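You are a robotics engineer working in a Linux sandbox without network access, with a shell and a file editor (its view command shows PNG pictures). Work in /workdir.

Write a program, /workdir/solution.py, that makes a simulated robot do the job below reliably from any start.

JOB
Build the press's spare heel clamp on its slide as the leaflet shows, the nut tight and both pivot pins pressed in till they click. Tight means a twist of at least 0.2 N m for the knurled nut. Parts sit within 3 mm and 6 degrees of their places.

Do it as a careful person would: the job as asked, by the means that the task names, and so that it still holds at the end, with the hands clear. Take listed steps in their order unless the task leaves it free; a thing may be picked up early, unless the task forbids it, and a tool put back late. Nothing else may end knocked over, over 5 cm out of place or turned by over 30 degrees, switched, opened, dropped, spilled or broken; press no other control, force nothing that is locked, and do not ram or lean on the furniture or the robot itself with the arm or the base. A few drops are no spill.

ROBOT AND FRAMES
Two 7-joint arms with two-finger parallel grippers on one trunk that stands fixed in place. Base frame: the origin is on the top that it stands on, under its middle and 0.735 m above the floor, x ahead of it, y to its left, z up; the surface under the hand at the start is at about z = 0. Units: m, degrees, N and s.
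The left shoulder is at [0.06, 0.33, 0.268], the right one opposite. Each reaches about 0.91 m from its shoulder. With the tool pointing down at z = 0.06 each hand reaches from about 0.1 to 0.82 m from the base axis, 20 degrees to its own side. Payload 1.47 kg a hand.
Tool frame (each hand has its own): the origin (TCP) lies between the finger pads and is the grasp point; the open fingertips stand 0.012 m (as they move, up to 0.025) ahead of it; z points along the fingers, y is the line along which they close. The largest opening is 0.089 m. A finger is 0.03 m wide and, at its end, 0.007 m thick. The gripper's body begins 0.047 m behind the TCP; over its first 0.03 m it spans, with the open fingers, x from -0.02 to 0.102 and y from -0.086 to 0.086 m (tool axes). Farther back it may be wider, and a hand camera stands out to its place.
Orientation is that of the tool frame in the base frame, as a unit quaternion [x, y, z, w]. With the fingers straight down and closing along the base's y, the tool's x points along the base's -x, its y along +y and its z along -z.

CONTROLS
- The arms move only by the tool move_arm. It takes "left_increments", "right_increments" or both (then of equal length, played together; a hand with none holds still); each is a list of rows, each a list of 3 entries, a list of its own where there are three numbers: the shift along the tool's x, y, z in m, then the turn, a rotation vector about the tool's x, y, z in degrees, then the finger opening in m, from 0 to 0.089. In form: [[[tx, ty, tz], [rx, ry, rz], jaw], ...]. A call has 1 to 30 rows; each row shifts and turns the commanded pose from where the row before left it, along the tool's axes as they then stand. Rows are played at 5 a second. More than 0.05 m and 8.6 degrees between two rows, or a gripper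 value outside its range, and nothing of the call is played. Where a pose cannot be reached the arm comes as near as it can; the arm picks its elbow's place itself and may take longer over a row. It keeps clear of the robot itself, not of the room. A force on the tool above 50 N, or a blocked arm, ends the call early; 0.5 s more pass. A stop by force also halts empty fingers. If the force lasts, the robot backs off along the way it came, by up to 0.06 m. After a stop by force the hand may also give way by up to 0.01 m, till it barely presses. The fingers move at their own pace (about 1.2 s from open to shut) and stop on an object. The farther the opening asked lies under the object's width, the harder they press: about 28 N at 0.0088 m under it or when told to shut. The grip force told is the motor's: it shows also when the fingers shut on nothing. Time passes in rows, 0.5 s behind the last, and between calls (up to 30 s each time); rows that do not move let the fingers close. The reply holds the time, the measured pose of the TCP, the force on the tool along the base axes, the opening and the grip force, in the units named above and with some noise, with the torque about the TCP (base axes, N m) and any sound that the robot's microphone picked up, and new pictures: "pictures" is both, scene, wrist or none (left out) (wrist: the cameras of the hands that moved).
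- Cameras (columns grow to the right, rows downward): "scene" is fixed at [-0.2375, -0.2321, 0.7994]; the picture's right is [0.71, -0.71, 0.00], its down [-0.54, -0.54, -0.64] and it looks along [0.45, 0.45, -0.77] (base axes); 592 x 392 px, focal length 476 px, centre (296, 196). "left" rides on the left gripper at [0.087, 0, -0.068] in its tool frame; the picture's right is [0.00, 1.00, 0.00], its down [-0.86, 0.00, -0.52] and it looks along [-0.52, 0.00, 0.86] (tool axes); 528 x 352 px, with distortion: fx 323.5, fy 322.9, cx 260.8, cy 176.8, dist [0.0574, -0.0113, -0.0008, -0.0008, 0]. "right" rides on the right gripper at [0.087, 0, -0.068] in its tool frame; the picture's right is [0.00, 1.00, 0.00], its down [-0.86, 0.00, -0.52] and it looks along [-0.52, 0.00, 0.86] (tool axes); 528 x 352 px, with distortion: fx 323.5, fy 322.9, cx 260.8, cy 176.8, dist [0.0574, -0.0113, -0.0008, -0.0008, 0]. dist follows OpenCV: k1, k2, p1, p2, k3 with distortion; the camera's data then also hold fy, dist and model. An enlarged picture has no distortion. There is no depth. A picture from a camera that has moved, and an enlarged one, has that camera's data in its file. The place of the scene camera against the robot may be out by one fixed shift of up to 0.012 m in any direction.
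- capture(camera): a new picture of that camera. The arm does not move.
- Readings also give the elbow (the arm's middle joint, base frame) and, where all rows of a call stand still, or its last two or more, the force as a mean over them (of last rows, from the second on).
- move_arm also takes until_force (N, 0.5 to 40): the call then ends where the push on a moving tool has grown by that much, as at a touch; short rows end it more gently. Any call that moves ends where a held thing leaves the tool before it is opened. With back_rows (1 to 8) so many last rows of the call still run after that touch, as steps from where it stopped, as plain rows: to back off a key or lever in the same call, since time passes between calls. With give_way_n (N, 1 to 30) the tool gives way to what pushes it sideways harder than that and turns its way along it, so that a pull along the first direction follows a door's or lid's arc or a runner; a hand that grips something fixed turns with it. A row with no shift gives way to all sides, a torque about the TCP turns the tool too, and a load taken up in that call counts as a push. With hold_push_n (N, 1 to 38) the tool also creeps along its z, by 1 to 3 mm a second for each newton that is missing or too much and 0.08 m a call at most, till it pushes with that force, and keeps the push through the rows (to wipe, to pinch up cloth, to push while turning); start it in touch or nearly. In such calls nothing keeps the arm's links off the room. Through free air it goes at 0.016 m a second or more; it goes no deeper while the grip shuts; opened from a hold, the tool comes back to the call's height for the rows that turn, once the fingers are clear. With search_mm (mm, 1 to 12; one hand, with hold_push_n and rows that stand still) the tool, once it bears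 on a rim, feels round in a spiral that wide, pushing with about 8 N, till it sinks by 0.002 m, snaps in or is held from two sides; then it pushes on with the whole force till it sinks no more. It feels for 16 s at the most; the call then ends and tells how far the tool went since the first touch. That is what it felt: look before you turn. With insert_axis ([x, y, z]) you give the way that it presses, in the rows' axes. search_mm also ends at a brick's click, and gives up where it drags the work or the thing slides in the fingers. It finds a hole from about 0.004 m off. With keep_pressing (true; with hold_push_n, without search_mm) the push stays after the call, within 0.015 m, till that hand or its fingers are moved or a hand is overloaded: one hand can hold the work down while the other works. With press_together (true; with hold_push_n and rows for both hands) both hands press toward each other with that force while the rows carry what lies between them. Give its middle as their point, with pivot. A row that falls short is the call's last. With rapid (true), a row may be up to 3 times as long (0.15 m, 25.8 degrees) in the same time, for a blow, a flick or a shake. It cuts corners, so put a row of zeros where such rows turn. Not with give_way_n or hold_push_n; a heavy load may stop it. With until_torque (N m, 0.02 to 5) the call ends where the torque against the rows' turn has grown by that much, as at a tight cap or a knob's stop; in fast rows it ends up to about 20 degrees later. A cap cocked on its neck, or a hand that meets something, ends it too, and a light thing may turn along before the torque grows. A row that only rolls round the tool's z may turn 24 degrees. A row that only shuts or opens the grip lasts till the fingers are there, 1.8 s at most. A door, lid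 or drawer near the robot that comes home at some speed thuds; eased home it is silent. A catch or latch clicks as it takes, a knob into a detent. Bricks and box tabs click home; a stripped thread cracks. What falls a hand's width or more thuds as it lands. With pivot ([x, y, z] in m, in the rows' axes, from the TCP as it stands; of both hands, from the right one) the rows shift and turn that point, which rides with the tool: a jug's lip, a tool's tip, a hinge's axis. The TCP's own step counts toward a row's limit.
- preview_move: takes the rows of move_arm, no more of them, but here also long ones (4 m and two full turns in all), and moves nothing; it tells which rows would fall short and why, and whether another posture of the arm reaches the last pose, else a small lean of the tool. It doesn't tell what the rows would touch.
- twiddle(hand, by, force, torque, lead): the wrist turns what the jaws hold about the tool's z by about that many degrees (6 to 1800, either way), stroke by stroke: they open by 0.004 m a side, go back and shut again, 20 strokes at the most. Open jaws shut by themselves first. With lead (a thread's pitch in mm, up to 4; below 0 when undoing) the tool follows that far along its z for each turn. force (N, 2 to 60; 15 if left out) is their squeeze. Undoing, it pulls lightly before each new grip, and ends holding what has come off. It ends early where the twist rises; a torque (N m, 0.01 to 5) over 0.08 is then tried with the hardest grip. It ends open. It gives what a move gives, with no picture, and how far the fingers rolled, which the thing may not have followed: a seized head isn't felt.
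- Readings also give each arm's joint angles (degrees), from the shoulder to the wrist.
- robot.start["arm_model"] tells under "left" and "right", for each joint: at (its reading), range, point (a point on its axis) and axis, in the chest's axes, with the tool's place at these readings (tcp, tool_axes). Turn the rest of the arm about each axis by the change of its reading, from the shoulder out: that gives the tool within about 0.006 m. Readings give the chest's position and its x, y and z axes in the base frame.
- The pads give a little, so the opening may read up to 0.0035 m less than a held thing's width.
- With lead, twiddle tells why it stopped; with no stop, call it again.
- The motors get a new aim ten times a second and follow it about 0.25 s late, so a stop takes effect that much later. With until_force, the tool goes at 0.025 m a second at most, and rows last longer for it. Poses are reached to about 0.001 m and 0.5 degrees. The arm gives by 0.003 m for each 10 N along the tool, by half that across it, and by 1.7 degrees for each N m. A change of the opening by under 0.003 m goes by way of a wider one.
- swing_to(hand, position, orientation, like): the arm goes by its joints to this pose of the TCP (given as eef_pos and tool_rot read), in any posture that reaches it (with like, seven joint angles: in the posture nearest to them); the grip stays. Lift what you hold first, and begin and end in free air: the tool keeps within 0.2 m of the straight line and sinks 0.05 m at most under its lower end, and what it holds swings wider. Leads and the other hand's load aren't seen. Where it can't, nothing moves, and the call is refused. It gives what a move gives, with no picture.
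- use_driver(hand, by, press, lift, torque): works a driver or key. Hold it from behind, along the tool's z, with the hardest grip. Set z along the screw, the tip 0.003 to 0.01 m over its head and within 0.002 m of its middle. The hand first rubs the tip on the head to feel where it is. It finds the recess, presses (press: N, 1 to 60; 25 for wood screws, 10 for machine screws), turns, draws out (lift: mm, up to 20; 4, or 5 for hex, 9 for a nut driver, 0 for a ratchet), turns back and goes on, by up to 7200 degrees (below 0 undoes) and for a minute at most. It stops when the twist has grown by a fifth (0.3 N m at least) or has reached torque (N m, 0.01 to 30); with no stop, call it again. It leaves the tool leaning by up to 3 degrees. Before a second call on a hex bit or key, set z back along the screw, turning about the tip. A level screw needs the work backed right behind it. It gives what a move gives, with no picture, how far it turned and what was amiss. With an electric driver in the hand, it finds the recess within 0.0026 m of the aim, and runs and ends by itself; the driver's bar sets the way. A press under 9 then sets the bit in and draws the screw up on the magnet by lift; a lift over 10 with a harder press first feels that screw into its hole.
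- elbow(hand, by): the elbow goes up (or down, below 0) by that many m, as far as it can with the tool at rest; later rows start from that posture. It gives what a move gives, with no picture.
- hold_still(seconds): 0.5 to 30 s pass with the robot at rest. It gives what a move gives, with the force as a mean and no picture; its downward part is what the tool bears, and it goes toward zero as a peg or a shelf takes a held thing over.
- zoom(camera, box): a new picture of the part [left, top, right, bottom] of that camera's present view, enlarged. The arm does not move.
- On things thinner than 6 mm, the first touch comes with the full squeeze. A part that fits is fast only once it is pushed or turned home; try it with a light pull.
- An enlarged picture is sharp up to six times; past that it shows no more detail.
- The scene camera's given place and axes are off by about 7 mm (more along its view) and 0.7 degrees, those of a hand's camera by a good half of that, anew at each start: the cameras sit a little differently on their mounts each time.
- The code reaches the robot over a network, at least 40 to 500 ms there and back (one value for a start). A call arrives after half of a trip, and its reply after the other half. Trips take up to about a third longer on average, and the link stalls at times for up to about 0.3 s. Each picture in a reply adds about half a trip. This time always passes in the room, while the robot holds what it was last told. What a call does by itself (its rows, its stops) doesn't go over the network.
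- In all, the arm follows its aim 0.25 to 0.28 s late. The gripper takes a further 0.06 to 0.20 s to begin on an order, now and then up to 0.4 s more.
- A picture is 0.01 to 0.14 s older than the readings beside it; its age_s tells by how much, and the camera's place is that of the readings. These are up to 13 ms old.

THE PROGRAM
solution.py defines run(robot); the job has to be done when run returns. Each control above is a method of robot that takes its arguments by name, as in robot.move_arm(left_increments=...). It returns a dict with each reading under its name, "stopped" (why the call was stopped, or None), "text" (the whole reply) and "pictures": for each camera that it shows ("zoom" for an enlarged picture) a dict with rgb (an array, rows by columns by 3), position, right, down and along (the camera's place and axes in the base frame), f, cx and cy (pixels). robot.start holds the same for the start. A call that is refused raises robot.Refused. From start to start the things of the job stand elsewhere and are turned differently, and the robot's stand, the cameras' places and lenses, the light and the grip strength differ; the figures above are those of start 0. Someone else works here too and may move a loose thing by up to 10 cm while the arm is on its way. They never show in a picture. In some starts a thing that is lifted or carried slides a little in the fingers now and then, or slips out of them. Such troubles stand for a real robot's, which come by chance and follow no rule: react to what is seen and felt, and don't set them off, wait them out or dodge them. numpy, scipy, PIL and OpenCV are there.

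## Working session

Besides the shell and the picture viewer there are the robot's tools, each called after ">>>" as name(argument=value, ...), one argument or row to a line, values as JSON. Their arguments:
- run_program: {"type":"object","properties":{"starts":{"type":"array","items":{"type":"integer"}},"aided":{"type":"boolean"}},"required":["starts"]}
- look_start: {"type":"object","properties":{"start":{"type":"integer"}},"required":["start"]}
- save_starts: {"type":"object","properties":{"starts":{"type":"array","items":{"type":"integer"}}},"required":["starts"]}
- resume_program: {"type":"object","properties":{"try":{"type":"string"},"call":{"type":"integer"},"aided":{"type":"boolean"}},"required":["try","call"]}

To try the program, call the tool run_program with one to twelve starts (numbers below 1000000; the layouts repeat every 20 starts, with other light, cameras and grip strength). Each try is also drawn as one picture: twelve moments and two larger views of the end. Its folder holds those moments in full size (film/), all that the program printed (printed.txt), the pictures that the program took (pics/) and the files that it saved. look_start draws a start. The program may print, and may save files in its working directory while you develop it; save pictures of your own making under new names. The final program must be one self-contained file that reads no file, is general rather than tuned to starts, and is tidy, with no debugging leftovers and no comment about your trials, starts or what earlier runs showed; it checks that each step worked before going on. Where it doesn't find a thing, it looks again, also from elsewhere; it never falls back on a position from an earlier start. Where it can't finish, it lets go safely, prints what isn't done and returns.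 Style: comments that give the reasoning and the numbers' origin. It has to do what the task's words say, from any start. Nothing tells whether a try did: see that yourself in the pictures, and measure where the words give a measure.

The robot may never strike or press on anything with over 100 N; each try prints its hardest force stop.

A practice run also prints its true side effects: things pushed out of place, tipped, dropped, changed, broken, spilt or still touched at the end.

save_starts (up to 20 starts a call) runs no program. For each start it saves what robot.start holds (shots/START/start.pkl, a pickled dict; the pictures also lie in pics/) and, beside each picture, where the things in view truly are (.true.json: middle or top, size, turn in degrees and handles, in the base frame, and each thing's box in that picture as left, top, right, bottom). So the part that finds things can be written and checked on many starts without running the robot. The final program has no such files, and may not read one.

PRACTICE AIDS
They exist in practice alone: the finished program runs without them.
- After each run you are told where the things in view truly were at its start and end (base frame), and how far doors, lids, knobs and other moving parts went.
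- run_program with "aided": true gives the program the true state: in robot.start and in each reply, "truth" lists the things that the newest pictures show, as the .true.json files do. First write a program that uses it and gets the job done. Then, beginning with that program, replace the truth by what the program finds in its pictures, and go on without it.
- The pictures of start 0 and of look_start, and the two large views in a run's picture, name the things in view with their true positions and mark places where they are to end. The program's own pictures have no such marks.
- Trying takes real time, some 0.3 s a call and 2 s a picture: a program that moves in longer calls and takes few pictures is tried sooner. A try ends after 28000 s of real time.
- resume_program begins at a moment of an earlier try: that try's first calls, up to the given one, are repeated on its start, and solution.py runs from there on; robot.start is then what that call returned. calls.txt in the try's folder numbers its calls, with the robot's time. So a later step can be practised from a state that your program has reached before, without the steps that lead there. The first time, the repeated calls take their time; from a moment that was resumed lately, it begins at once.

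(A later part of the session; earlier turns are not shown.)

```bash
cd /workdir && cat src/i_assembly.py
```

```text
GAPE = 14    # the jaws open this much wider than a part on the way to it
LET_GO = 7   # and only this much where room is short, as among the fitted parts
BACKED_OFF = flat(z=-70)  # from here the hand camera has the grasp in the middle of its picture
STROKE = 18  # either way; at 23 a finger's corner would meet the band
TIGHT = 0.23  # N m: the 0.2 asked for, plus twice the noise of the wrist's sensor


class Assembly(Finder):
    """Fetches the parts and fits them."""

    def __init__(self, robot):
        super().__init__(robot)
        self.failed = []  # tool poses at which the fingers did not get to the present part

    @property
    def clicks(self):
        return sum(hand.clicks for hand in self.hands)

    # -- planning

    def arm_on(self, side):
        return next(part for part in self.parts if part.name.endswith("arm") and part.seat[1, 3] * side > 0)

    def seat_of(self, part):
        """The part's pose when it is home. The pins and the bar follow the play that the arms have taken up."""
        seat = self.slide @ part.seat
        if part.solid is PIVOT_PIN:
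            seat[:2, 3] = (seat[:2, 3] + self.place_of(self.arm_on(part.seat[1, 3]))[:2, 3]) / 2
        if part.solid is TIE_BAR:
            a, b = (carry(self.place_of(self.arm_on(side)), (88, -6 * side, 0)) for side in (1, -1))
            seat = flat(*(a + b)[:2] / 2, seat[2, 3], np.degrees(np.arctan2(*(a - b)[1::-1])))
        return seat

    def tool_poses(self, hand, part, T, hold, opening):
        """(cost, tool pose), cheapest first, with the part at T or turned by its symmetry and the tool at `hold` on it."""
        poses = []
        for spin in range(0, 360, part.symmetry or 15):
            tool = T @ flat(yaw=spin) @ hold
            cost = hand.strain(tool) + 10 * abs(tool[2, 1]) + 2 * (1 + tool[2, 2])  # best with level jaws, from above
            wrist = carry(inv(self.slide) @ tool, (0, 0, -200))
            if cost < np.inf and (wrist[2] > 150 or wrist[1] > -260):  # to the right of that lies another job's work
                poses.append((cost, tool))
        roomy = ((cost, self.bench.clearance(tool, opening, but=[part.name]), tool) for cost, tool in cheapest_first(poses))
        return cheapest_first(itertools.islice(((cost + 4 / room, tool) for cost, room, tool in roomy if room), 6))

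    def can_visit(self, hand, stops, strict):
        """Can the hand get to each (pose above, pose below) in turn?"""
        joints, corners = hand.joints, [hand.aim]
        for above, below in stops:
            way, joints = self.route(hand, joints, corners[-1], above, strict)
            if way is None or self.follow(hand, joints, hand.sweep(above, below), strict, gripper=False) is None:
                return False
            corners += way + [below, above]
        return hand.reaches(corners[1:-1])

    def choose(self, choices):
        """The cheapest of the (cost, hand, stops, ...) that can be carried out."""
        choices = cheapest_first(choices)
        for hand in dict.fromkeys(choice[1] for choice in choices):
            self.take_turn(hand)
            self.raise_elbow(hand)
            own = [choice for choice in choices if choice[1] is hand][:40]
            both_ways = ((choice[0] + 2 * (not strict), strict, choice) for choice in own for strict in (True, False))
            for _, strict, choice in cheapest_first(both_ways):
                if self.can_visit(hand, choice[2], strict):
                    print('  choose', hand.side, round(choice[0], 2), round(choices[0][0], 2), strict, [hand.polar(s[1]).round() for s in choice[2]])  #D
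                    return choice[1:]
        _dump(self)  #D
        raise Setback("neither hand can get there")

    def hover(self, part, tool):
        """From the tool's pose at the part's seat, its pose with the part just clear of its stud or hole."""
        return pose(self.slide[:3, :3] @ part.wide_berth + (0, 0, part.depth + 10)) @ tool

    def ways(self, part, grasps, stopover=None):
        """The choices for taking the part from where it lies to its seat, or else to the stopover."""
        for hand, grasp in itertools.product(self.hands, grasps):
            goal = flat(z=grasp.short) @ (self.seat_of(part) if stopover is None else stopover)
            picks = self.tool_poses(hand, part, self.place_of(part), grasp.tool, grasp.width + LET_GO)
            puts = self.tool_poses(hand, part, goal, grasp.tool, grasp.width + LET_GO) if picks else []
            for (pick_cost, pick), (put_cost, put) in itertools.product(picks[:4], puts[:3]):
                cost = pick_cost + put_cost + grasp.cost + abs(hand.polar(pick)[3] - hand.polar(put)[3]) / 400
                cost += 0.5 * hand.parked + sum(3 for T in self.failed if norm(turn_of(inv(T) @ pick)) < 25)
                stops = [(pick @ BACKED_OFF, pick), (self.hover(part, put), put)]
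                way = gliding(pick, put, 8) if grasp.drags else []
                if all(self.bench.clearance(T, grasp.width, but=[part.name]) for T in way):
                    yield cost, hand, stops, grasp, None if stopover is None else put @ inv(grasp.tool)

    def easiest_first(self, part, poses):
        """Those of the poses from which a hand could take the part to its seat with room to spare."""
        seating = [(cost + grasp.cost, hand, grasp) for hand, grasp in itertools.product(self.hands, part.grasps)
                   if poses and (poses[0] @ grasp.tool)[2, 2] < -0.4
                   for cost, _ in self.tool_poses(hand, part, flat(z=grasp.short) @ self.seat_of(part), grasp.tool,
                                                  grasp.width + LET_GO)[:1]]
        priced = []
        for T in poses:
            priced += cheapest_first((cost + more, T) for cost, hand, grasp in cheapest_first(seating)[:6]
                                     for more, _ in self.tool_poses(hand, part, T, grasp.tool, grasp.width + GAPE))[:1]
        return [T for _, T in cheapest_first(priced)[:12]]

    def free_spots(self, part):
        """Poses in which the part could be laid on the bench beside the slide."""
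        lies = part.lies[-1 if tilt_of(self.place_of(part)) > 45 else 0][::4]
        poses = [self.slide @ flat(x, y) @ flat(*-carry(lie, part.middle)[:2]) @ lie
                 for x, y, lie in itertools.product((-20, 40, 100), (-210, -150, 150, 210, 270, 330), lies)]
        return [T for T in poses if not self.bench.touches(carry(T, part.solid.points), but=[part.name], berth=25)]

    def dragged_spots(self, part):
        """Poses to which the part could be dragged over the bench."""
        now = self.place_of(part)
        poses = [flat(*shift) @ now for distance in (40, 80, 130) for shift in arc(0, 0, distance, 0, 330, 12)]
        return [T for T in poses if now[2, 3] < 1 and not any(
            self.bench.touches(carry(on_way, part.solid.points), but=[part.name]) for on_way in gliding(now, T, 8))]

    def plan(self, part):
        """The hand, its stops, the grasp, and a stopover if the part is not to be carried straight to its seat."""
        lifting = [grasp for grasp in (*part.grasps, *part.spare_grasps) if not grasp.drags]
        dragging = [grasp for grasp in part.spare_grasps if grasp.drags]

        def options():
            dowel = carry(self.slide, (-14, np.copysign(66, part.seat[1, 3]), 18))
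            if dragging and norm(carry(self.place_of(part) @ inv(self.seat_of(part)), dowel) - dowel) < 3:
                yield dragging, self.seat_of(part)  # an arm that has swung round on its dowel is swung back
            yield part.grasps, None
            if dragging:
                yield from ((dragging, T) for T in self.easiest_first(part, self.dragged_spots(part)))
            yield from ((lifting, T) for T in self.easiest_first(part, self.free_spots(part)))

        for grasps, stopover in options():
            with contextlib.suppress(Setback):
                if stopover is not None: print('  stopover', xyy(stopover), grasps is dragging)  #D
                return self.choose(self.ways(part, grasps, stopover))
        raise Setback("neither hand can get hold of it")

    # -- taking a part

    def approach(self, part):
        """Brings an open hand over the part and has a close look. Returns the plan, made to fit what it sees."""
        for _ in range(5):
            hand, [(above, pick), _], grasp, stopover = self.plan(part)
            if hand.mount_error is None:
                self.calibrate(hand)
                print('  cal', hand.side, xyy(self.slide), hand.mount_error[:3, 3], turn_of(hand.mount_error))  #D
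                continue
            roomy = self.bench.clearance(pick, grasp.width + GAPE, but=[part.name]) >= 3
            before, hand.jaw = self.place_of(part), grasp.width + (GAPE if roomy else LET_GO)
            self.travel(hand, above)
            if not self.sight(part, hand.look(part.box(before, 20))) and not self.sight(part, hand.look()):
                raise Setback("it is not where it was")
            pick = part.offset(before, self.place_of(part)) @ pick
            if part.is_near(before, self.place_of(part), 12, 8) and self.bench.clearance(pick, hand.jaw, but=[part.name]):
                return hand, pick, grasp, stopover
        raise Setback("it does not stay put")

    def pick(self, hand, pick, grasp):
        """Goes down to the pose `pick` and shuts the hand on the part there."""
        opened = hand.jaw
        hand.line(pick @ flat(z=-35), 12)
        if hand.line(pick, 4, until_force=6) and (inv(pick) @ hand.T)[2, 3] < -3:
            self.failed.append(pick)
            trouble = "the fingers met something on the way to it"
        else:
            hand.grip(0)
            hand.held = inv(hand.T) @ pick @ inv(grasp.tool)
            hand.held[1, 3] = inv(grasp.tool)[1, 3]  # the jaws centre the part
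            print('  grip', _NOW[0], hand.width.round(1), hand.reply[hand.side + '_finger_force'], 'miss', (inv(pick) @ hand.T)[:3, 3], hand.force)  #D
            if abs(hand.width - grasp.width) < 3.5:
                return
            trouble = "the fingers did not shut on it"
        hand.grip(opened)
        hand.line(pick @ BACKED_OFF, 12)
        raise Setback(trouble)

    def see_held(self, hand, part):
        """Looks how the part lies in the jaws now. Returns whether it has slid much."""
        expected, pads = hand.T @ hand.held, hand.T @ flat(z=18)
        view = hand.look(part.box(expected, 12))
        score, T = refine(part.solid, expected, view, IN_JAWS, pads)
        if score < 0.75:
            print('  held first', round(score, 2))  #D
            slid = [pads @ pose((x, 0, z), (0, turn, 0)) @ inv(pads) @ expected
                    for x, z, turn in itertools.product((0, -7, 7, -14, 14), (0, 7), (0, -12, 12, -24, 24))]
            fits = [fit(part.solid, start, [view], (5, 4, 3, 2, 1), IN_JAWS, pads) for start in slid]
            rough = max(fits, key=lambda fitted: support(part.solid, fitted, view))
            score, T = best_first([(score, T), refine(part.solid, rough, view, IN_JAWS, pads)])[0]
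        print('  held', view.k, round(score, 2), (inv(pads) @ T @ inv(expected) @ pads)[:3, 3], turn_of(inv(pads) @ T @ inv(expected) @ pads), hand.width.round(1)); _mark(view, part.name, T)  #D
        if score < 0.5:
            raise Setback("it does not lie in the fingers as it should")
        hand.held = inv(hand.T) @ T
        return not part.is_near(expected, T, 4, 3)

    # -- seating it

    def bring(self, hand, part, grasp):
        """Carries the part to just above its seat. Returns its pose at the seat, turned as suits the hand."""
        short = flat(z=grasp.short + 2)  # the last 2 need no guiding, should it have slid in the jaws
        poses = self.tool_poses(hand, part, short @ self.seat_of(part), inv(hand.held), grasp.width + LET_GO)
        poses = cheapest_first((cost + norm(turn_of(inv(hand.aim) @ T)) / 100, inv(short) @ T) for cost, T in poses)
        for strict, (_, home) in itertools.product((True, False), poses):
            if self.try_travel(hand, self.hover(part, home), strict, carry(hand.held, part.solid.points[::3])):
                return home @ hand.held
        _dump(self, held=hand.held)  #D
        raise Setback("there is no free way to its seat")

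    def insert(self, hand, part, grasp):
        """Lowers the part onto its stud or into its hole, feeling for the way in if it lands on the rim."""
        rest = max(part.proud, grasp.short)
        for spiral in (3, 3, 4, 4, 5):
            seat = self.bring(hand, part, grasp)
            if self.see_held(hand, part):
                continue
            home = seat @ inv(hand.held)
            if not hand.line(flat(z=part.depth + 3) @ home, 3, until_force=5):
                hand.line(flat(z=rest - 2) @ home, 1.5, until_force=5)
            print('  down', hand.T[:3, 3] - home[:3, 3], hand.force)  #D
            if rest + 2.5 < hand.T[2, 3] - home[2, 3] < part.depth + 3:
                hand.play([hand.aim] * 3, hold_push_n=10, search_mm=spiral, insert_axis=(-hand.aim[2, :3]).tolist())
                print('  search', hand.T[:3, 3] - home[:3, 3], hand.force, short(hand.reply)[40:])  #D
            if hand.T[2, 3] - home[2, 3] < rest + 2.5:
                return
            hand.rise(home[2, 3] + part.depth + 10 - hand.aim[2, 3], 3)
        raise Setback("it does not go onto its seat")

    def let_go(self, hand, width):
        hand.grip(width + LET_GO)
        hand.line(hand.aim @ flat(z=-20), 5)
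        hand.line(hand.aim @ flat(z=-50), 15)

    def check(self, hand, part):
        """Makes sure by a picture that the part is at its seat. Returns how high it stands above it."""
        seat = self.slide @ part.seat
        view, others = hand.look(part.box(seat, 15)), self.bench.around(part.name, seat)
        # One picture cannot tell a shift from a rise: parts on a bolt's axis are free in height, the others sideways.
        freedom = (0.4, 0.4, 6, 0.5, 0.5, 1) if part.proud else (4, 4, 0.1, 0.1, 0.1, 4)
        score, T = best_first(refine(part.solid, flat(z=z) @ seat, view, freedom, others=others) for z in {0, part.proud})[0]
        miss = inv(seat) @ T
        print('  check', view.k, part.name, round(score, 2), xyy(miss)); _mark(view, part.name, T)  #D
        if score < 0.55 or norm(miss[:2, 3]) > 3 or (part.symmetry and abs(yaw_of(miss)) > 5):
            raise Setback("it does not sit in its place")
        self.bench.things[part.name] = (part.solid, T)
        return miss[2, 3]

    def put_on(self, part):
        """One attempt at fetching the part and setting it on its seat."""
        hand, pick, grasp, stopover = self.approach(part)
        self.pick(hand, pick, grasp)
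        del self.bench.things[part.name]
        try:
            if grasp.drags:
                hand.play(gliding(hand.aim, stopover @ inv(hand.held), 25), until_force=12)
            else:
                hand.rise(12 - part.solid.bounds[0][2], 5)
            if stopover is not None:
                raise Setback("it lay awkwardly and had to be moved first")
            self.insert(hand, part, grasp)
        except (Setback, self.robot.Refused):
            with contextlib.suppress(Setback):
                hand.grip(0)
            if grasp.drags:
                self.let_go(hand, grasp.width)
            elif hand.width > 3:
                self.set_down(hand, part, pick @ inv(grasp.tool) if stopover is None else stopover)
            raise
        finally:
            part.last_seen = hand.T[:3, 3]
        self.let_go(hand, grasp.width)
        self.check(hand, part)

    def set_down(self, hand, part, T):
        """Sets the held part down at the pose T or, if there is no way there, on whatever lies below."""
        tool = T @ inv(hand.held)
        with contextlib.suppress(Setback):
            self.travel(hand, flat(z=30 - part.solid.bounds[0][2]) @ tool, carry(hand.held, part.solid.points[::3]))
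        with contextlib.suppress(Setback):
            hand.rise(tool[2, 3] - 2 - hand.aim[2, 3], 2, until_force=4)
            if part.is_pin and tilt_of(T) < 10 and hand.T[2, 3] > tool[2, 3] + 10:
                hand.play([hand.aim] * 3, hold_push_n=8, search_mm=4, insert_axis=(-hand.aim[2, :3]).tolist())
        self.let_go(hand, hand.width)

    # -- the nut and the pivot pins

    def tighten(self, part):
        """Runs the nut down and tightens it. The band's wall leaves the fingers room for short strokes only.

        The pads are long enough to stay at one height while the nut sinks between them."""
        seat, grasp, choices = self.seat_of(part), part.grasps[0], []
        for hand, spin in itertools.product(self.hands, (0, 180)):
            tool = seat @ flat(yaw=spin) @ grasp.tool
            cost = max(hand.strain(tool @ flat(yaw=angle)) for angle in (-STROKE, 0, STROKE)) + 2 * hand.parked
            if cost < np.inf:
                choices.append((cost, hand, [(flat(z=40) @ tool, tool)]))
        hand, [(above, middle)] = self.choose(choices)
        opened = hand.jaw = grasp.width + LET_GO
        self.travel(hand, above)
        if hand.line(middle, 3, until_force=6):
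            hand.line(above, 8)
            raise Setback("the fingers met something on the way to it")
        quick, slow = ([middle @ flat(yaw=angle) for angle in np.linspace(-STROKE, STROKE, rows)] for rows in (3, 16))
        tight = False
        for strokes in [64] + [8] * 8:  # a stroke takes it down by a tenth of the 1.25 pitch, and it has 8 to go
            for _ in range(strokes // 4):  # with a light grip, about 10 N, which slips harmlessly once the nut is down
                hand.play(quick[:1] + (quick + quick[::-1]) * 4, [opened] + ([23] * 3 + [opened] * 3) * 4)
            hand.grip(0)
            hand.play(slow[1:], until_torque=0.4)  # the hardest grip slips at about this twist; the stop guards the thread
            hand.grip(opened)
            hand.line(quick[0], 5)
            tight = hand.holds_twist(2 * STROKE, TIGHT)
            print('  tight', tight, _NOW[0], hand.reply['stopped'], hand.reply['fingers rolled'], hand.T[:3, 3] - middle[:3, 3])  #D
            hand.line(middle if tight else quick[0], 5)
            if tight:
                break
        self.let_go(hand, grasp.width)
        if self.check(hand, part) > 0.6 * part.proud or not tight:
            raise Setback("it does not run down and get tight")

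    def press(self, part, clicks):
        """Presses a pivot pin with the shut fingertips, no harder than it takes to raise the count of clicks."""
        head, choices = self.seat_of(part) @ flat(z=part.solid.bounds[1][2]), []
        for hand, pitch in itertools.product(self.hands, (0, -10, 10, -20, 20)):
            # A pitched fingertip bears with its lower corner.
            hold = downward() @ pose(turn=(0, pitch, 0)) @ flat(12 * np.sign(pitch), 0, -fingertip(0))
            for cost, tool in self.tool_poses(hand, part, head, hold, 0)[:3]:
                choices.append((cost + abs(pitch) / 5 + 2 * hand.parked, hand, [(flat(z=part.proud + 15) @ tool, tool)]))
        hand, [(above, home)] = self.choose(choices)
        hand.jaw = 0
        self.travel(hand, above)
        hand.grip(0)
        for force in (12, 19, 26):  # a stop overshoots by up to 20 N, so this stays under the robot's own limit of 50
            if not hand.line(flat(z=part.proud + 4) @ home, 2, until_force=6):
                hand.line(flat(z=-12) @ home, 0.7, until_force=force)
            print('  press', force, hand.T[:3, 3] - home[:3, 3], hand.force, short(hand.reply)[:40])  #D
            hand.line(above, 4)
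            if self.clicks > clicks:
                break
        hand.jaw = 30
        hand.line(hand.aim @ flat(z=-40), 15)
        self.check(hand, part)
        if self.clicks == clicks:
            raise Setback("it does not click")

    # -- the whole job

    def fit_part(self, part):
        """One step of the leaflet, tried again after setbacks."""
        if self.bench.touches(carry(self.seat_of(part), part.solid.points), only=["left base", "right base"]):
            raise Stuck(f"the robot's own base stands where the {part.name} has to go")
        self.failed, on_seat, clicks = [], False, self.clicks
        for _ in range(9):
            try:
                if not on_seat and (part.last_seen is not None or self.place_of(part) is None):
                    self.locate(part)
                    on_seat = any(part.is_near(self.place_of(part), flat(z=z) @ self.seat_of(part), 2.5, 3)
                                  for z in np.arange(0, part.proud + 1, 2))
                if not on_seat:
                    if part.solid is PIVOT_PIN:  # till it is pinned, a knock can swing the arm away from the hole
                        for arm in self.inspect([self.arm_on(part.seat[1, 3])]):
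                            self.fit_part(arm)
                    part.last_seen = self.place_of(part)[:3, 3]
                    self.put_on(part)
                    on_seat = True
                if part.solid is NUT:
                    self.tighten(part)
                if part.solid is PIVOT_PIN:
                    self.press(part, clicks)
                return
            except (Setback, self.robot.Refused) as trouble:
                print(f"{part.name}: {trouble}")
                print('SETBACK', _NOW[0], part.last_seen)  #D
        raise Stuck(f"the {part.name} could not be fitted")

    def inspect(self, parts):
        """Looks over the clamp, from a second side where needed. Returns those of the parts not seen in place."""
        doubtful = list(parts)
        hands = [hand for hand in self.hands if hand.mount_error is not None]
        for twist in (None, 70, -70):
            if doubtful:
                hand, _ = self.look_at(carry(self.slide, (20, 0, 30)), 290, hands, 0 if twist is None else 15, twist)
            for part in list(doubtful):
                with contextlib.suppress(Setback):
                    self.check(hand, part)
                    doubtful.remove(part)
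        return doubtful

    def stand_clear(self):
        for hand in self.hands:
            with contextlib.suppress(Setback, self.robot.Refused):
                if self.slide is not None and not hand.parked:
                    self.park(hand)
```

```bash
cd /workdir && cat src/g_job.py src/h_finder.py
```

```text
# ---------------------------------------------------------------- the job

HIGH = 330  # a TCP this high clears the leaflet, the tallest thing on the bench
ALL_ROUND = unit(np.array([d for d in itertools.product((-1.0, 0.0, 1.0), repeat=3) if any(d)]))
# In the slide's frame: the walls behind the bench and at its left end, and the back of the bench to the right of the work,
# where things may be as tall as the leaflet.
WALLS = Solid(100).prism(rounded(505, 1500, -1500, 1500, 1), 0, 2000).prism(rounded(-1500, 520, 945, 1500, 1), 0, 2000)
WALLS.prism(rounded(240, 505, -1500, -330, 1), 0, 265)


class Workplace:
    """Both hands and what they know of the bench: getting about, and finding things."""

    def __init__(self, robot):
        self.robot = robot
        self.hands = [Hand(robot, "left"), Hand(robot, "right")]
        self.bench = Bench()
        self.bench.things["wall"] = (WALLS, flat(220, -365))  # till the slide is found, the arms keep within these
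        self.slide = None

    # -- getting about

    def collides(self, hand, joints, T, load=None, but=()):
        """Would the arm meet the other arm or the room? With T, the gripper and its load are tested too."""
        other = self.hands[hand is self.hands[0]]
        balls, radii = hand.linkage.balls(joints), Linkage.RADII
        if (norm(balls[:, None] - other.linkage.balls(other.joints)) < radii[:, None] + radii + 15).any():
            return True
        points = (balls[:9, None] + radii[:9, None, None] * ALL_ROUND).reshape(-1, 3)
        if T is not None:
            own = hand_points(round(max(hand.jaw, hand.width)), 5)
            points = np.vstack([points, carry(T, own if load is None else np.vstack([own, load])) - (0, 0, 10)])
        return self.bench.touches(points, but, berth=13)  # half the step between the poses tested along a path

    def follow(self, hand, joints, poses, strict, gripper=True, load=None, but=()):
        """The posture at the end of the poses, or None if the arm would not get there freely.

        At a joint's end the robot swings the elbow in a way that is hard to foretell; `strict` rules that out."""
        strict = strict and not hand.linkage.at_limit(joints)
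        leaving = self.collides(hand, joints, None)  # a posture may begin within the safety margins
        for k, T in enumerate(poses):
            joints = hand.linkage.step_to(joints, T)
            if joints is None or (strict and hand.linkage.at_limit(joints)):
                return None
            if not self.collides(hand, joints, T if gripper else None, load, but):
                leaving = False
            elif not leaving or k >= (2 if strict else 6):
                return None
        return joints

    def route(self, hand, joints, start, goal, strict, load=None, but=()):
        """Corners of a free way up, across and down to the goal, no higher than needed, and the posture there.

        `load` holds a carried part's points in the tool frame."""
        hang = 0 if load is None else max(0, load[:, 2].max() - 25)
        # At 95 the fingertips pass over the other things on the bench, which stand up to 60 tall.
        lowest = 95 + hang if norm(goal[:2, 3] - start[:2, 3]) > 30 else 0
        for height in sorted({max(h, min(start[2, 3], goal[2, 3])) for h in (lowest, 115 + hang, 170 + hang, 250, HIGH + hang)}):
            above_start, above_goal = (flat(z=max(0, height - T[2, 3])) @ T for T in (start, goal))
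            corners, posture = [start], joints
            for corner, across in ((above_start, False), (above_goal, True), (goal, False)):
                if posture is not None and not np.allclose(corners[-1], corner):
                    posture = self.follow(hand, posture, hand.sweep(corners[-1], corner, 25, 14), strict, across, load, but)
                    corners.append(corner)
            if posture is not None:
                return corners[1:] or [goal], posture
        return None, None

    def try_travel(self, hand, goal, strict=True, load=None, but=()):
        corners, _ = self.route(hand, hand.joints, hand.aim, goal, strict, load, but)
        if corners is None or not hand.reaches(corners):
            return False
        hand.parked = False
        step = 40 if load is None else 22  # a carried part is moved gently
        hand.play([T for a, b in zip([hand.aim] + corners, corners) for T in hand.sweep(a, b, step)] + [goal])
        return True

    def travel(self, hand, goal, load=None, but=()):
        if not any(self.try_travel(hand, goal, strict, load, but) for strict in (True, False)):
            _dump(self, side=hand.side, goal=goal, load=load, but=but)  #D
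            raise Setback(f"the {hand.side} hand has no free way")

    def raise_elbow(self, hand):
        """The elbow drifts sideways from move to move; this brings it back up."""
        postures = list(itertools.takewhile(lambda q: not self.collides(hand, q, None), hand.linkage.raising_elbow(hand.joints)))
        if len(postures) > 7:
            rise = hand.linkage.elbow_height(postures[-1]) - hand.linkage.elbow_height(postures[0])
            with contextlib.suppress(self.robot.Refused):
                hand.read(self.robot.elbow(hand=hand.side, by=round(rise / 1000, 4)))
                hand.reset_aim()

    def park(self, hand):
        """Moves the hand up and to its own side, well clear of the other hand's work."""
        work = np.array([carry(self.slide, (x, y, 0))[:2] for x in (-100, 130) for y in (-230, 0, 200, 400)])
        toward, outward = hand.polar(self.slide @ downward())[0], np.sign(hand.shoulder[1])
        twist = np.clip(hand.polar(hand.aim)[3], -100, 100)
        spots = [hand.from_polar([toward + outward * turn, 410, HIGH, twist, 0, 0]) for turn in range(40, 141, 10)]
        spots.sort(key=lambda T: abs(hand.polar(T)[0] - toward) - min(400, norm(work - T[:2, 3]).min()))
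        any(self.try_travel(hand, spot, strict) for strict in (True, False) for spot in spots if abs(hand.polar(spot)[0]) < 110)
        hand.parked = True

    def take_turn(self, hand):
        for other in self.hands:
            if other is not hand and not other.parked and self.slide is not None:
                self.park(other)

    def look_at(self, point, distance, hands=None, slant=10, twist=None, aside=0, span=None):
        """Points a hand camera at the point, about `slant` off the vertical, and returns the hand and its picture.

        With `span`, the picture is enlarged to show just that much all round the point."""
        choices = []
        for hand in hands or self.hands:
            now = hand.polar(hand.aim)
            for yaw, off in itertools.product(range(0, 360, 20), (0, 15, 31)):
                T = downward(yaw=yaw) @ pose(turn=(0, 31 - off, 0))
                T[:3, 3] = point - carry(T @ CAMERA_MOUNT, (aside, 0, distance))
                turn = abs(hand.polar(T)[3] - now[3]) / 200 if twist is None else abs(hand.polar(T)[3] - twist) / 25
                # A wrist high over the shoulder throws the elbow far out behind it.
                cramped = max(0, 300 - norm((carry(T, (0, 0, -247)) - hand.shoulder)[:2])) / 100
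                choices.append((hand.strain(T) + abs(off - slant) / 25 + turn + cramped + 0.5 * hand.parked, hand, T))
        choices = [c for c in sorted(choices, key=lambda c: c[0])[:30] if c[0] < np.inf]
        for strict in (True, False):
            for _, hand, T in choices:
                if not self.bench.touches(carry(T, hand_points(89, 9))):
                    self.take_turn(hand)
                    if self.try_travel(hand, T, strict):
                        if hand.width < 80:
                            hand.grip(89)  # takes the fingers out of the picture's middle
                        return hand, hand.look(span and point + span * ALL_ROUND)
        raise Setback("no camera can get to see that spot")

    # -- finding the fixed things

    def find_slide(self):
        """The scene camera suggests places; a hand camera, kept above the leaflet's height, makes sure."""
        for hand in self.hands:
            hand.rise(max(0, HIGH - hand.T[2, 3]), 40)
        lies = turned(flat())
        scene = View(self.robot.start["pictures"]["scene"])
        spots = [carry(T, (33, 0, 18)) for _, T in find(SLIDE, "slate", lies, scene)]
        spots += [np.array([300.0, y, 18]) for y in (100, -350, 250, -120, -600)]
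        seen = []
        for spot in spots:
            if any(norm(spot - old) < 100 for old in seen) or not 120 < spot[0] < 600:
                continue
            seen.append(spot)
            with contextlib.suppress(Setback):
                for _ in range(2):
                    _, view = self.look_at(spot, 440, slant=0)
                    found = find(SLIDE, "slate", lies, view)
                    if not found:
                        break
                    score, T = found[0]
                    if score > 0.62:
                        self.set_slide(T)
                        return [view, scene]
                    spot = carry(T, (33, 0, 18))
        raise Setback("the slide was not found")

    def set_slide(self, T):
        self.slide = resting(T, flat())
        self.bench.things.update(slide=(SLIDE, self.slide), wall=(WALLS, self.slide))

    def find_leaflet(self, view):
        """Places the leaflet by its dark pictures of the finished clamp (43 up, 76 ahead, 101 aside) and its lines."""
        dark = cv2.morphologyEx(view.mask("black").astype(np.uint8), cv2.MORPH_CLOSE, np.ones((5, 5)))
        dark = cv2.morphologyEx(dark, cv2.MORPH_OPEN, np.ones((7, 7)))
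        red, green, found = view.mask("red"), view.mask("green"), [(0, None)]
        for contour in cv2.findContours(dark, cv2.RETR_EXTERNAL, cv2.CHAIN_APPROX_SIMPLE)[0]:
            inside = cv2.fillConvexPoly(np.zeros_like(dark), cv2.convexHull(contour), 1) > 0
            centre = view.on_level(np.argwhere(inside).mean(0)[::-1], 43)
            if 700 < inside.sum() / view.scale(centre) ** 2 < 8000 and min(red[inside].mean(), green[inside].mean()) > 0.01:
                for aside, yaw in itertools.product((-101, 101), range(-30, 31, 6)):
                    T = flat(*centre[:2], 0, yaw_of(self.slide) + yaw) @ flat(76, aside)
                    T = fit(LEAFLET_GRID, T, [view], (12, 9, 6, 4, 3, 2), (50, 50, 5, 1, 1, 30))
                    found.append((support(LEAFLET_GRID, T, view, pixels=1.8), T))
        score, T = max(found, key=lambda entry: entry[0])
        print('leaflet', round(score, 2), T is not None and xyy(T))  #D
        if score > 0.6:
            self.bench.things["leaflet"] = (LEAFLET, T @ flat(-10) @ LEAFLET_UPRIGHT)  # 10 nearer, to be safe
        return score > 0.6

    def calibrate(self, hand):
        """Finds how the camera really sits on the hand, and where the slide is, from five views round it.

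        The slide lies now left, now right in the picture: that tells the camera's roll from the slide's heading."""
        views = []
        twists = [95, 40, 0, -40, -95][::1 if hand.polar(hand.aim)[3] > 0 else -1]
        for twist, distance, slant, aside in zip(twists, (270, 300, 200, 300, 250), (31, 15, 31, 15, 25), (70, -100, 0, 100, -60)):
            with contextlib.suppress(Setback):
                views.append(self.look_at(carry(self.slide, (30, 0, 18)), distance, [hand], slant, twist, aside)[1])
        others = self.bench.around("slide")
        T = fit(SLIDE, self.slide, views, (9, 7, 5, 4, 3, 2, 1.5, 1, 0.8, 0.8), others=others, mount=True)
        if len(views) < 3 or np.median([support(SLIDE, T, view, others) for view in views]) < 0.5:
            raise Setback(f"the {hand.side} camera's views of the slide do not agree")
        hand.mount_error = inv(views[0].stated) @ views[0].camera
        self.set_slide(T)
def settled(solid, T):
    """Takes a fit's small errors in tilt and height out of the pose of a part that rests on the bench or the slide."""
    T = resting(T, flat(z=T[2, 3])) if tilt_of(T) < 3 else T
    if not solid.prisms:
        T = T @ flat(yaw=np.degrees(np.arctan2(T[2, 1], T[2, 0])))  # a round part counts as having its y axis level
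    lowest = carry(T, solid.points)[:, 2].min()
    return flat(z=-lowest if lowest < 2.5 else 18 - lowest if abs(lowest - 18) < 2.5 else 0) @ T


class Finder(Workplace):
    """Keeps track of where the parts are."""

    def __init__(self, robot):
        super().__init__(robot)
        self.parts = clamp_parts()

    def survey(self):
        """Notes the slide, the leaflet behind it and the parts that lie on either side of it."""
        views = self.find_slide()
        further = (self.look_at(carry(self.slide, (150, y, 0)), 440, slant=0)[1] for y in (0, 130, -130))
        if not any(self.find_leaflet(view) for view in itertools.chain(views, further)):
            self.bench.things["leaflet"] = (LEAFLET, self.slide @ flat(260) @ LEAFLET_UPRIGHT)  # the nearest it could be
        views = views[:1] + [self.look_at(carry(self.slide, (10, y, 0)), 420, slant=0)[1] for y in (290, -180)]
        for view, part in itertools.product(views, self.parts):
            self.sight(part, view)

    def place_of(self, part):
        return self.bench.things.get(part.name, (None, None))[1]

    def is_spoken_for(self, part, T, view):
        """Is what shows at T another part of that colour, the pin block, or a picture on the leaflet?"""
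        alike = [carry(self.place_of(other), other.middle) for other in self.parts
                 if other is not part and other.colour == part.colour and other.name in self.bench.things]
        middle = carry(T, part.middle)
        return (any(norm(np.cross(at - middle, unit(view.eye - middle))) < 8 for at in alike)
                or self.bench.touches(T[None, :3, 3] + (0, 0, 5), only=["pin block"])
                or self.bench.touches(np.linspace(middle, view.eye, 60), only=["leaflet"]))

    def guesses(self, part, view):
        """Lists of poses that the part may have, the likelier kinds first, each with a pose that gives its footing."""
        known = self.place_of(part)
        near, within = (carry(self.slide, (0, 60, 0)), 450) if known is None else (known[:3, 3], 130)
        if known is not None:
            yield known, [fit(part.solid, known, [view], (7, 5, 4), others=self.bench.around(part.name))]
        if part.is_pin:
            for score, block in find(PIN_BLOCK, "wood", turned(flat(), 180), view, near, within + 60)[:1]:
                if score > 0.75:
                    self.bench.things["pin block"] = (PIN_BLOCK, resting(block, flat()))
                holes = (0,) if part.solid is LAST_PIN else (-52, 52)
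                yield flat(z=BLOCK_TOP), [block @ flat(x, 0, BLOCK_TOP) for x in holes]
        else:
            yield flat(), [T for _, T in find(part.solid, part.colour, part.upright, view, near, within)[:3]]

    def sight(self, part, view):
        """Looks in the picture for the part where it was, or standing as it should, and notes where it is."""
        found = [(0, None)]
        for footing, guesses in self.guesses(part, view):
            for T in guesses:
                score, T = refine(part.solid, T, view, others=self.bench.around(part.name, T))
                if not self.is_spoken_for(part, T, view):
                    found = best_first(found + [(score, resting(T, footing))])
            if found[0][0] > 0.75:
                break
        score, T = found[0]
        if score > 0.3: print('  sight', view.k, part.name, round(score, 2), xyy(T)); _mark(view, part.name, T)  #D
        if score > part.proof:
            self.bench.things[part.name] = (part.solid, T)
        return score > part.proof

    def examine(self, part, guesses, eye):
        """Fits the part to two close pictures from different sides: it may lean on something, or lie on top of it.

        It lies somewhere on the line from the guesses to the eye that saw it."""
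        middle, span = carry(guesses[0], part.middle), np.ptp(part.solid.points, axis=0).max() / 2 + 30
        hand, first = self.look_at(middle, 230, slant=10, span=span)
        if hand.mount_error is None:
            self.calibrate(hand)
            first.camera = first.stated @ hand.mount_error
        twist = hand.polar(first.tool)[3]
        views = [first, self.look_at(middle, 230, [hand], 31, twist - np.copysign(90, twist), span=span)[1]]
        score, T = fit_askew(part.solid, guesses, eye, views, self.bench.around(part.name, guesses[0]))
        print('  examine', first.k, part.name, round(score, 2), xyy(guesses[0]), xyy(T)); [_mark(v, part.name, T) for v in views]; _dump(self, guesses=guesses, eye=eye, ks=[v.k for v in views])  #D
        if score > part.proof and not self.is_spoken_for(part, T, first):
            self.bench.things[part.name] = (part.solid, settled(part.solid, T))
        return part.name in self.bench.things

    def suspects(self, part, view):
        """The likeliest spots in the picture at which the part may have come to rest, each as a few poses."""
        found, over_slide = [], carry(self.slide, (33, 0, 0))
        for lies in part.lies:
            found += find(part.solid, part.colour, lies, view)
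            for level in (18, 54) if view.shows(view.project(carry(self.slide, SLIDE.points))).any() else ():
                # On the slide, or on the band's rim.
                found += find(part.solid, part.colour, [flat(z=level) @ lie for lie in lies], view, over_slide, 120)
        print('  cands', view.k, [(round(float(s), 2), xyy(T)) for s, T in best_first(found)[:3]]); [_mark(view, part.name, T) for s, T in best_first(found)[:1]]  #D
        poses = [T for score, T in best_first(found) if score > 0.42 and not self.is_spoken_for(part, T, view)]
        while poses:
            spots = np.array([view.on_level(view.project(carry(T, part.middle)), 0) for T in poses])
            together = norm(spots - spots[0]) < 25
            yield list(itertools.compress(poses, together))[:5]
            poses = list(itertools.compress(poses, ~together))

    def locate(self, part):
        """Looks for the part where it was last seen, then all over the bench, and again from other sides."""
        self.bench.things.pop(part.name, None)
        seat = self.slide @ part.seat
        spots = [carry(self.slide, (x, y, 0)) for x, y in ((10, -180), (30, 0), (10, 290))]
        if part.last_seen is not None:
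            spots.insert(0, part.last_seen * (1, 1, 0))
            if norm(carry(seat, part.solid.points)[:, :2] - part.last_seen[:2]).min() < 30:
                with contextlib.suppress(Setback):
                    if self.examine(part, [seat], seat[:3, 3] + (0, 0, 1000)):
                        return
        for twist in (None, 80, -80):
            examined = []
            for spot in spots:
                with contextlib.suppress(Setback):
                    view = self.look_at(spot, 330, slant=10, twist=twist)[1]
                    if part.is_pin and self.sight(part, view):
                        return
                    for guesses in itertools.islice(self.suspects(part, view), 2):
                        if not any(part.is_near(guesses[0], old, 10, 25) for old in examined):
                            examined.append(guesses[0])
                            if self.examine(part, guesses, view.eye):
                                return
        raise Stuck(f"the {part.name} was not found")
```

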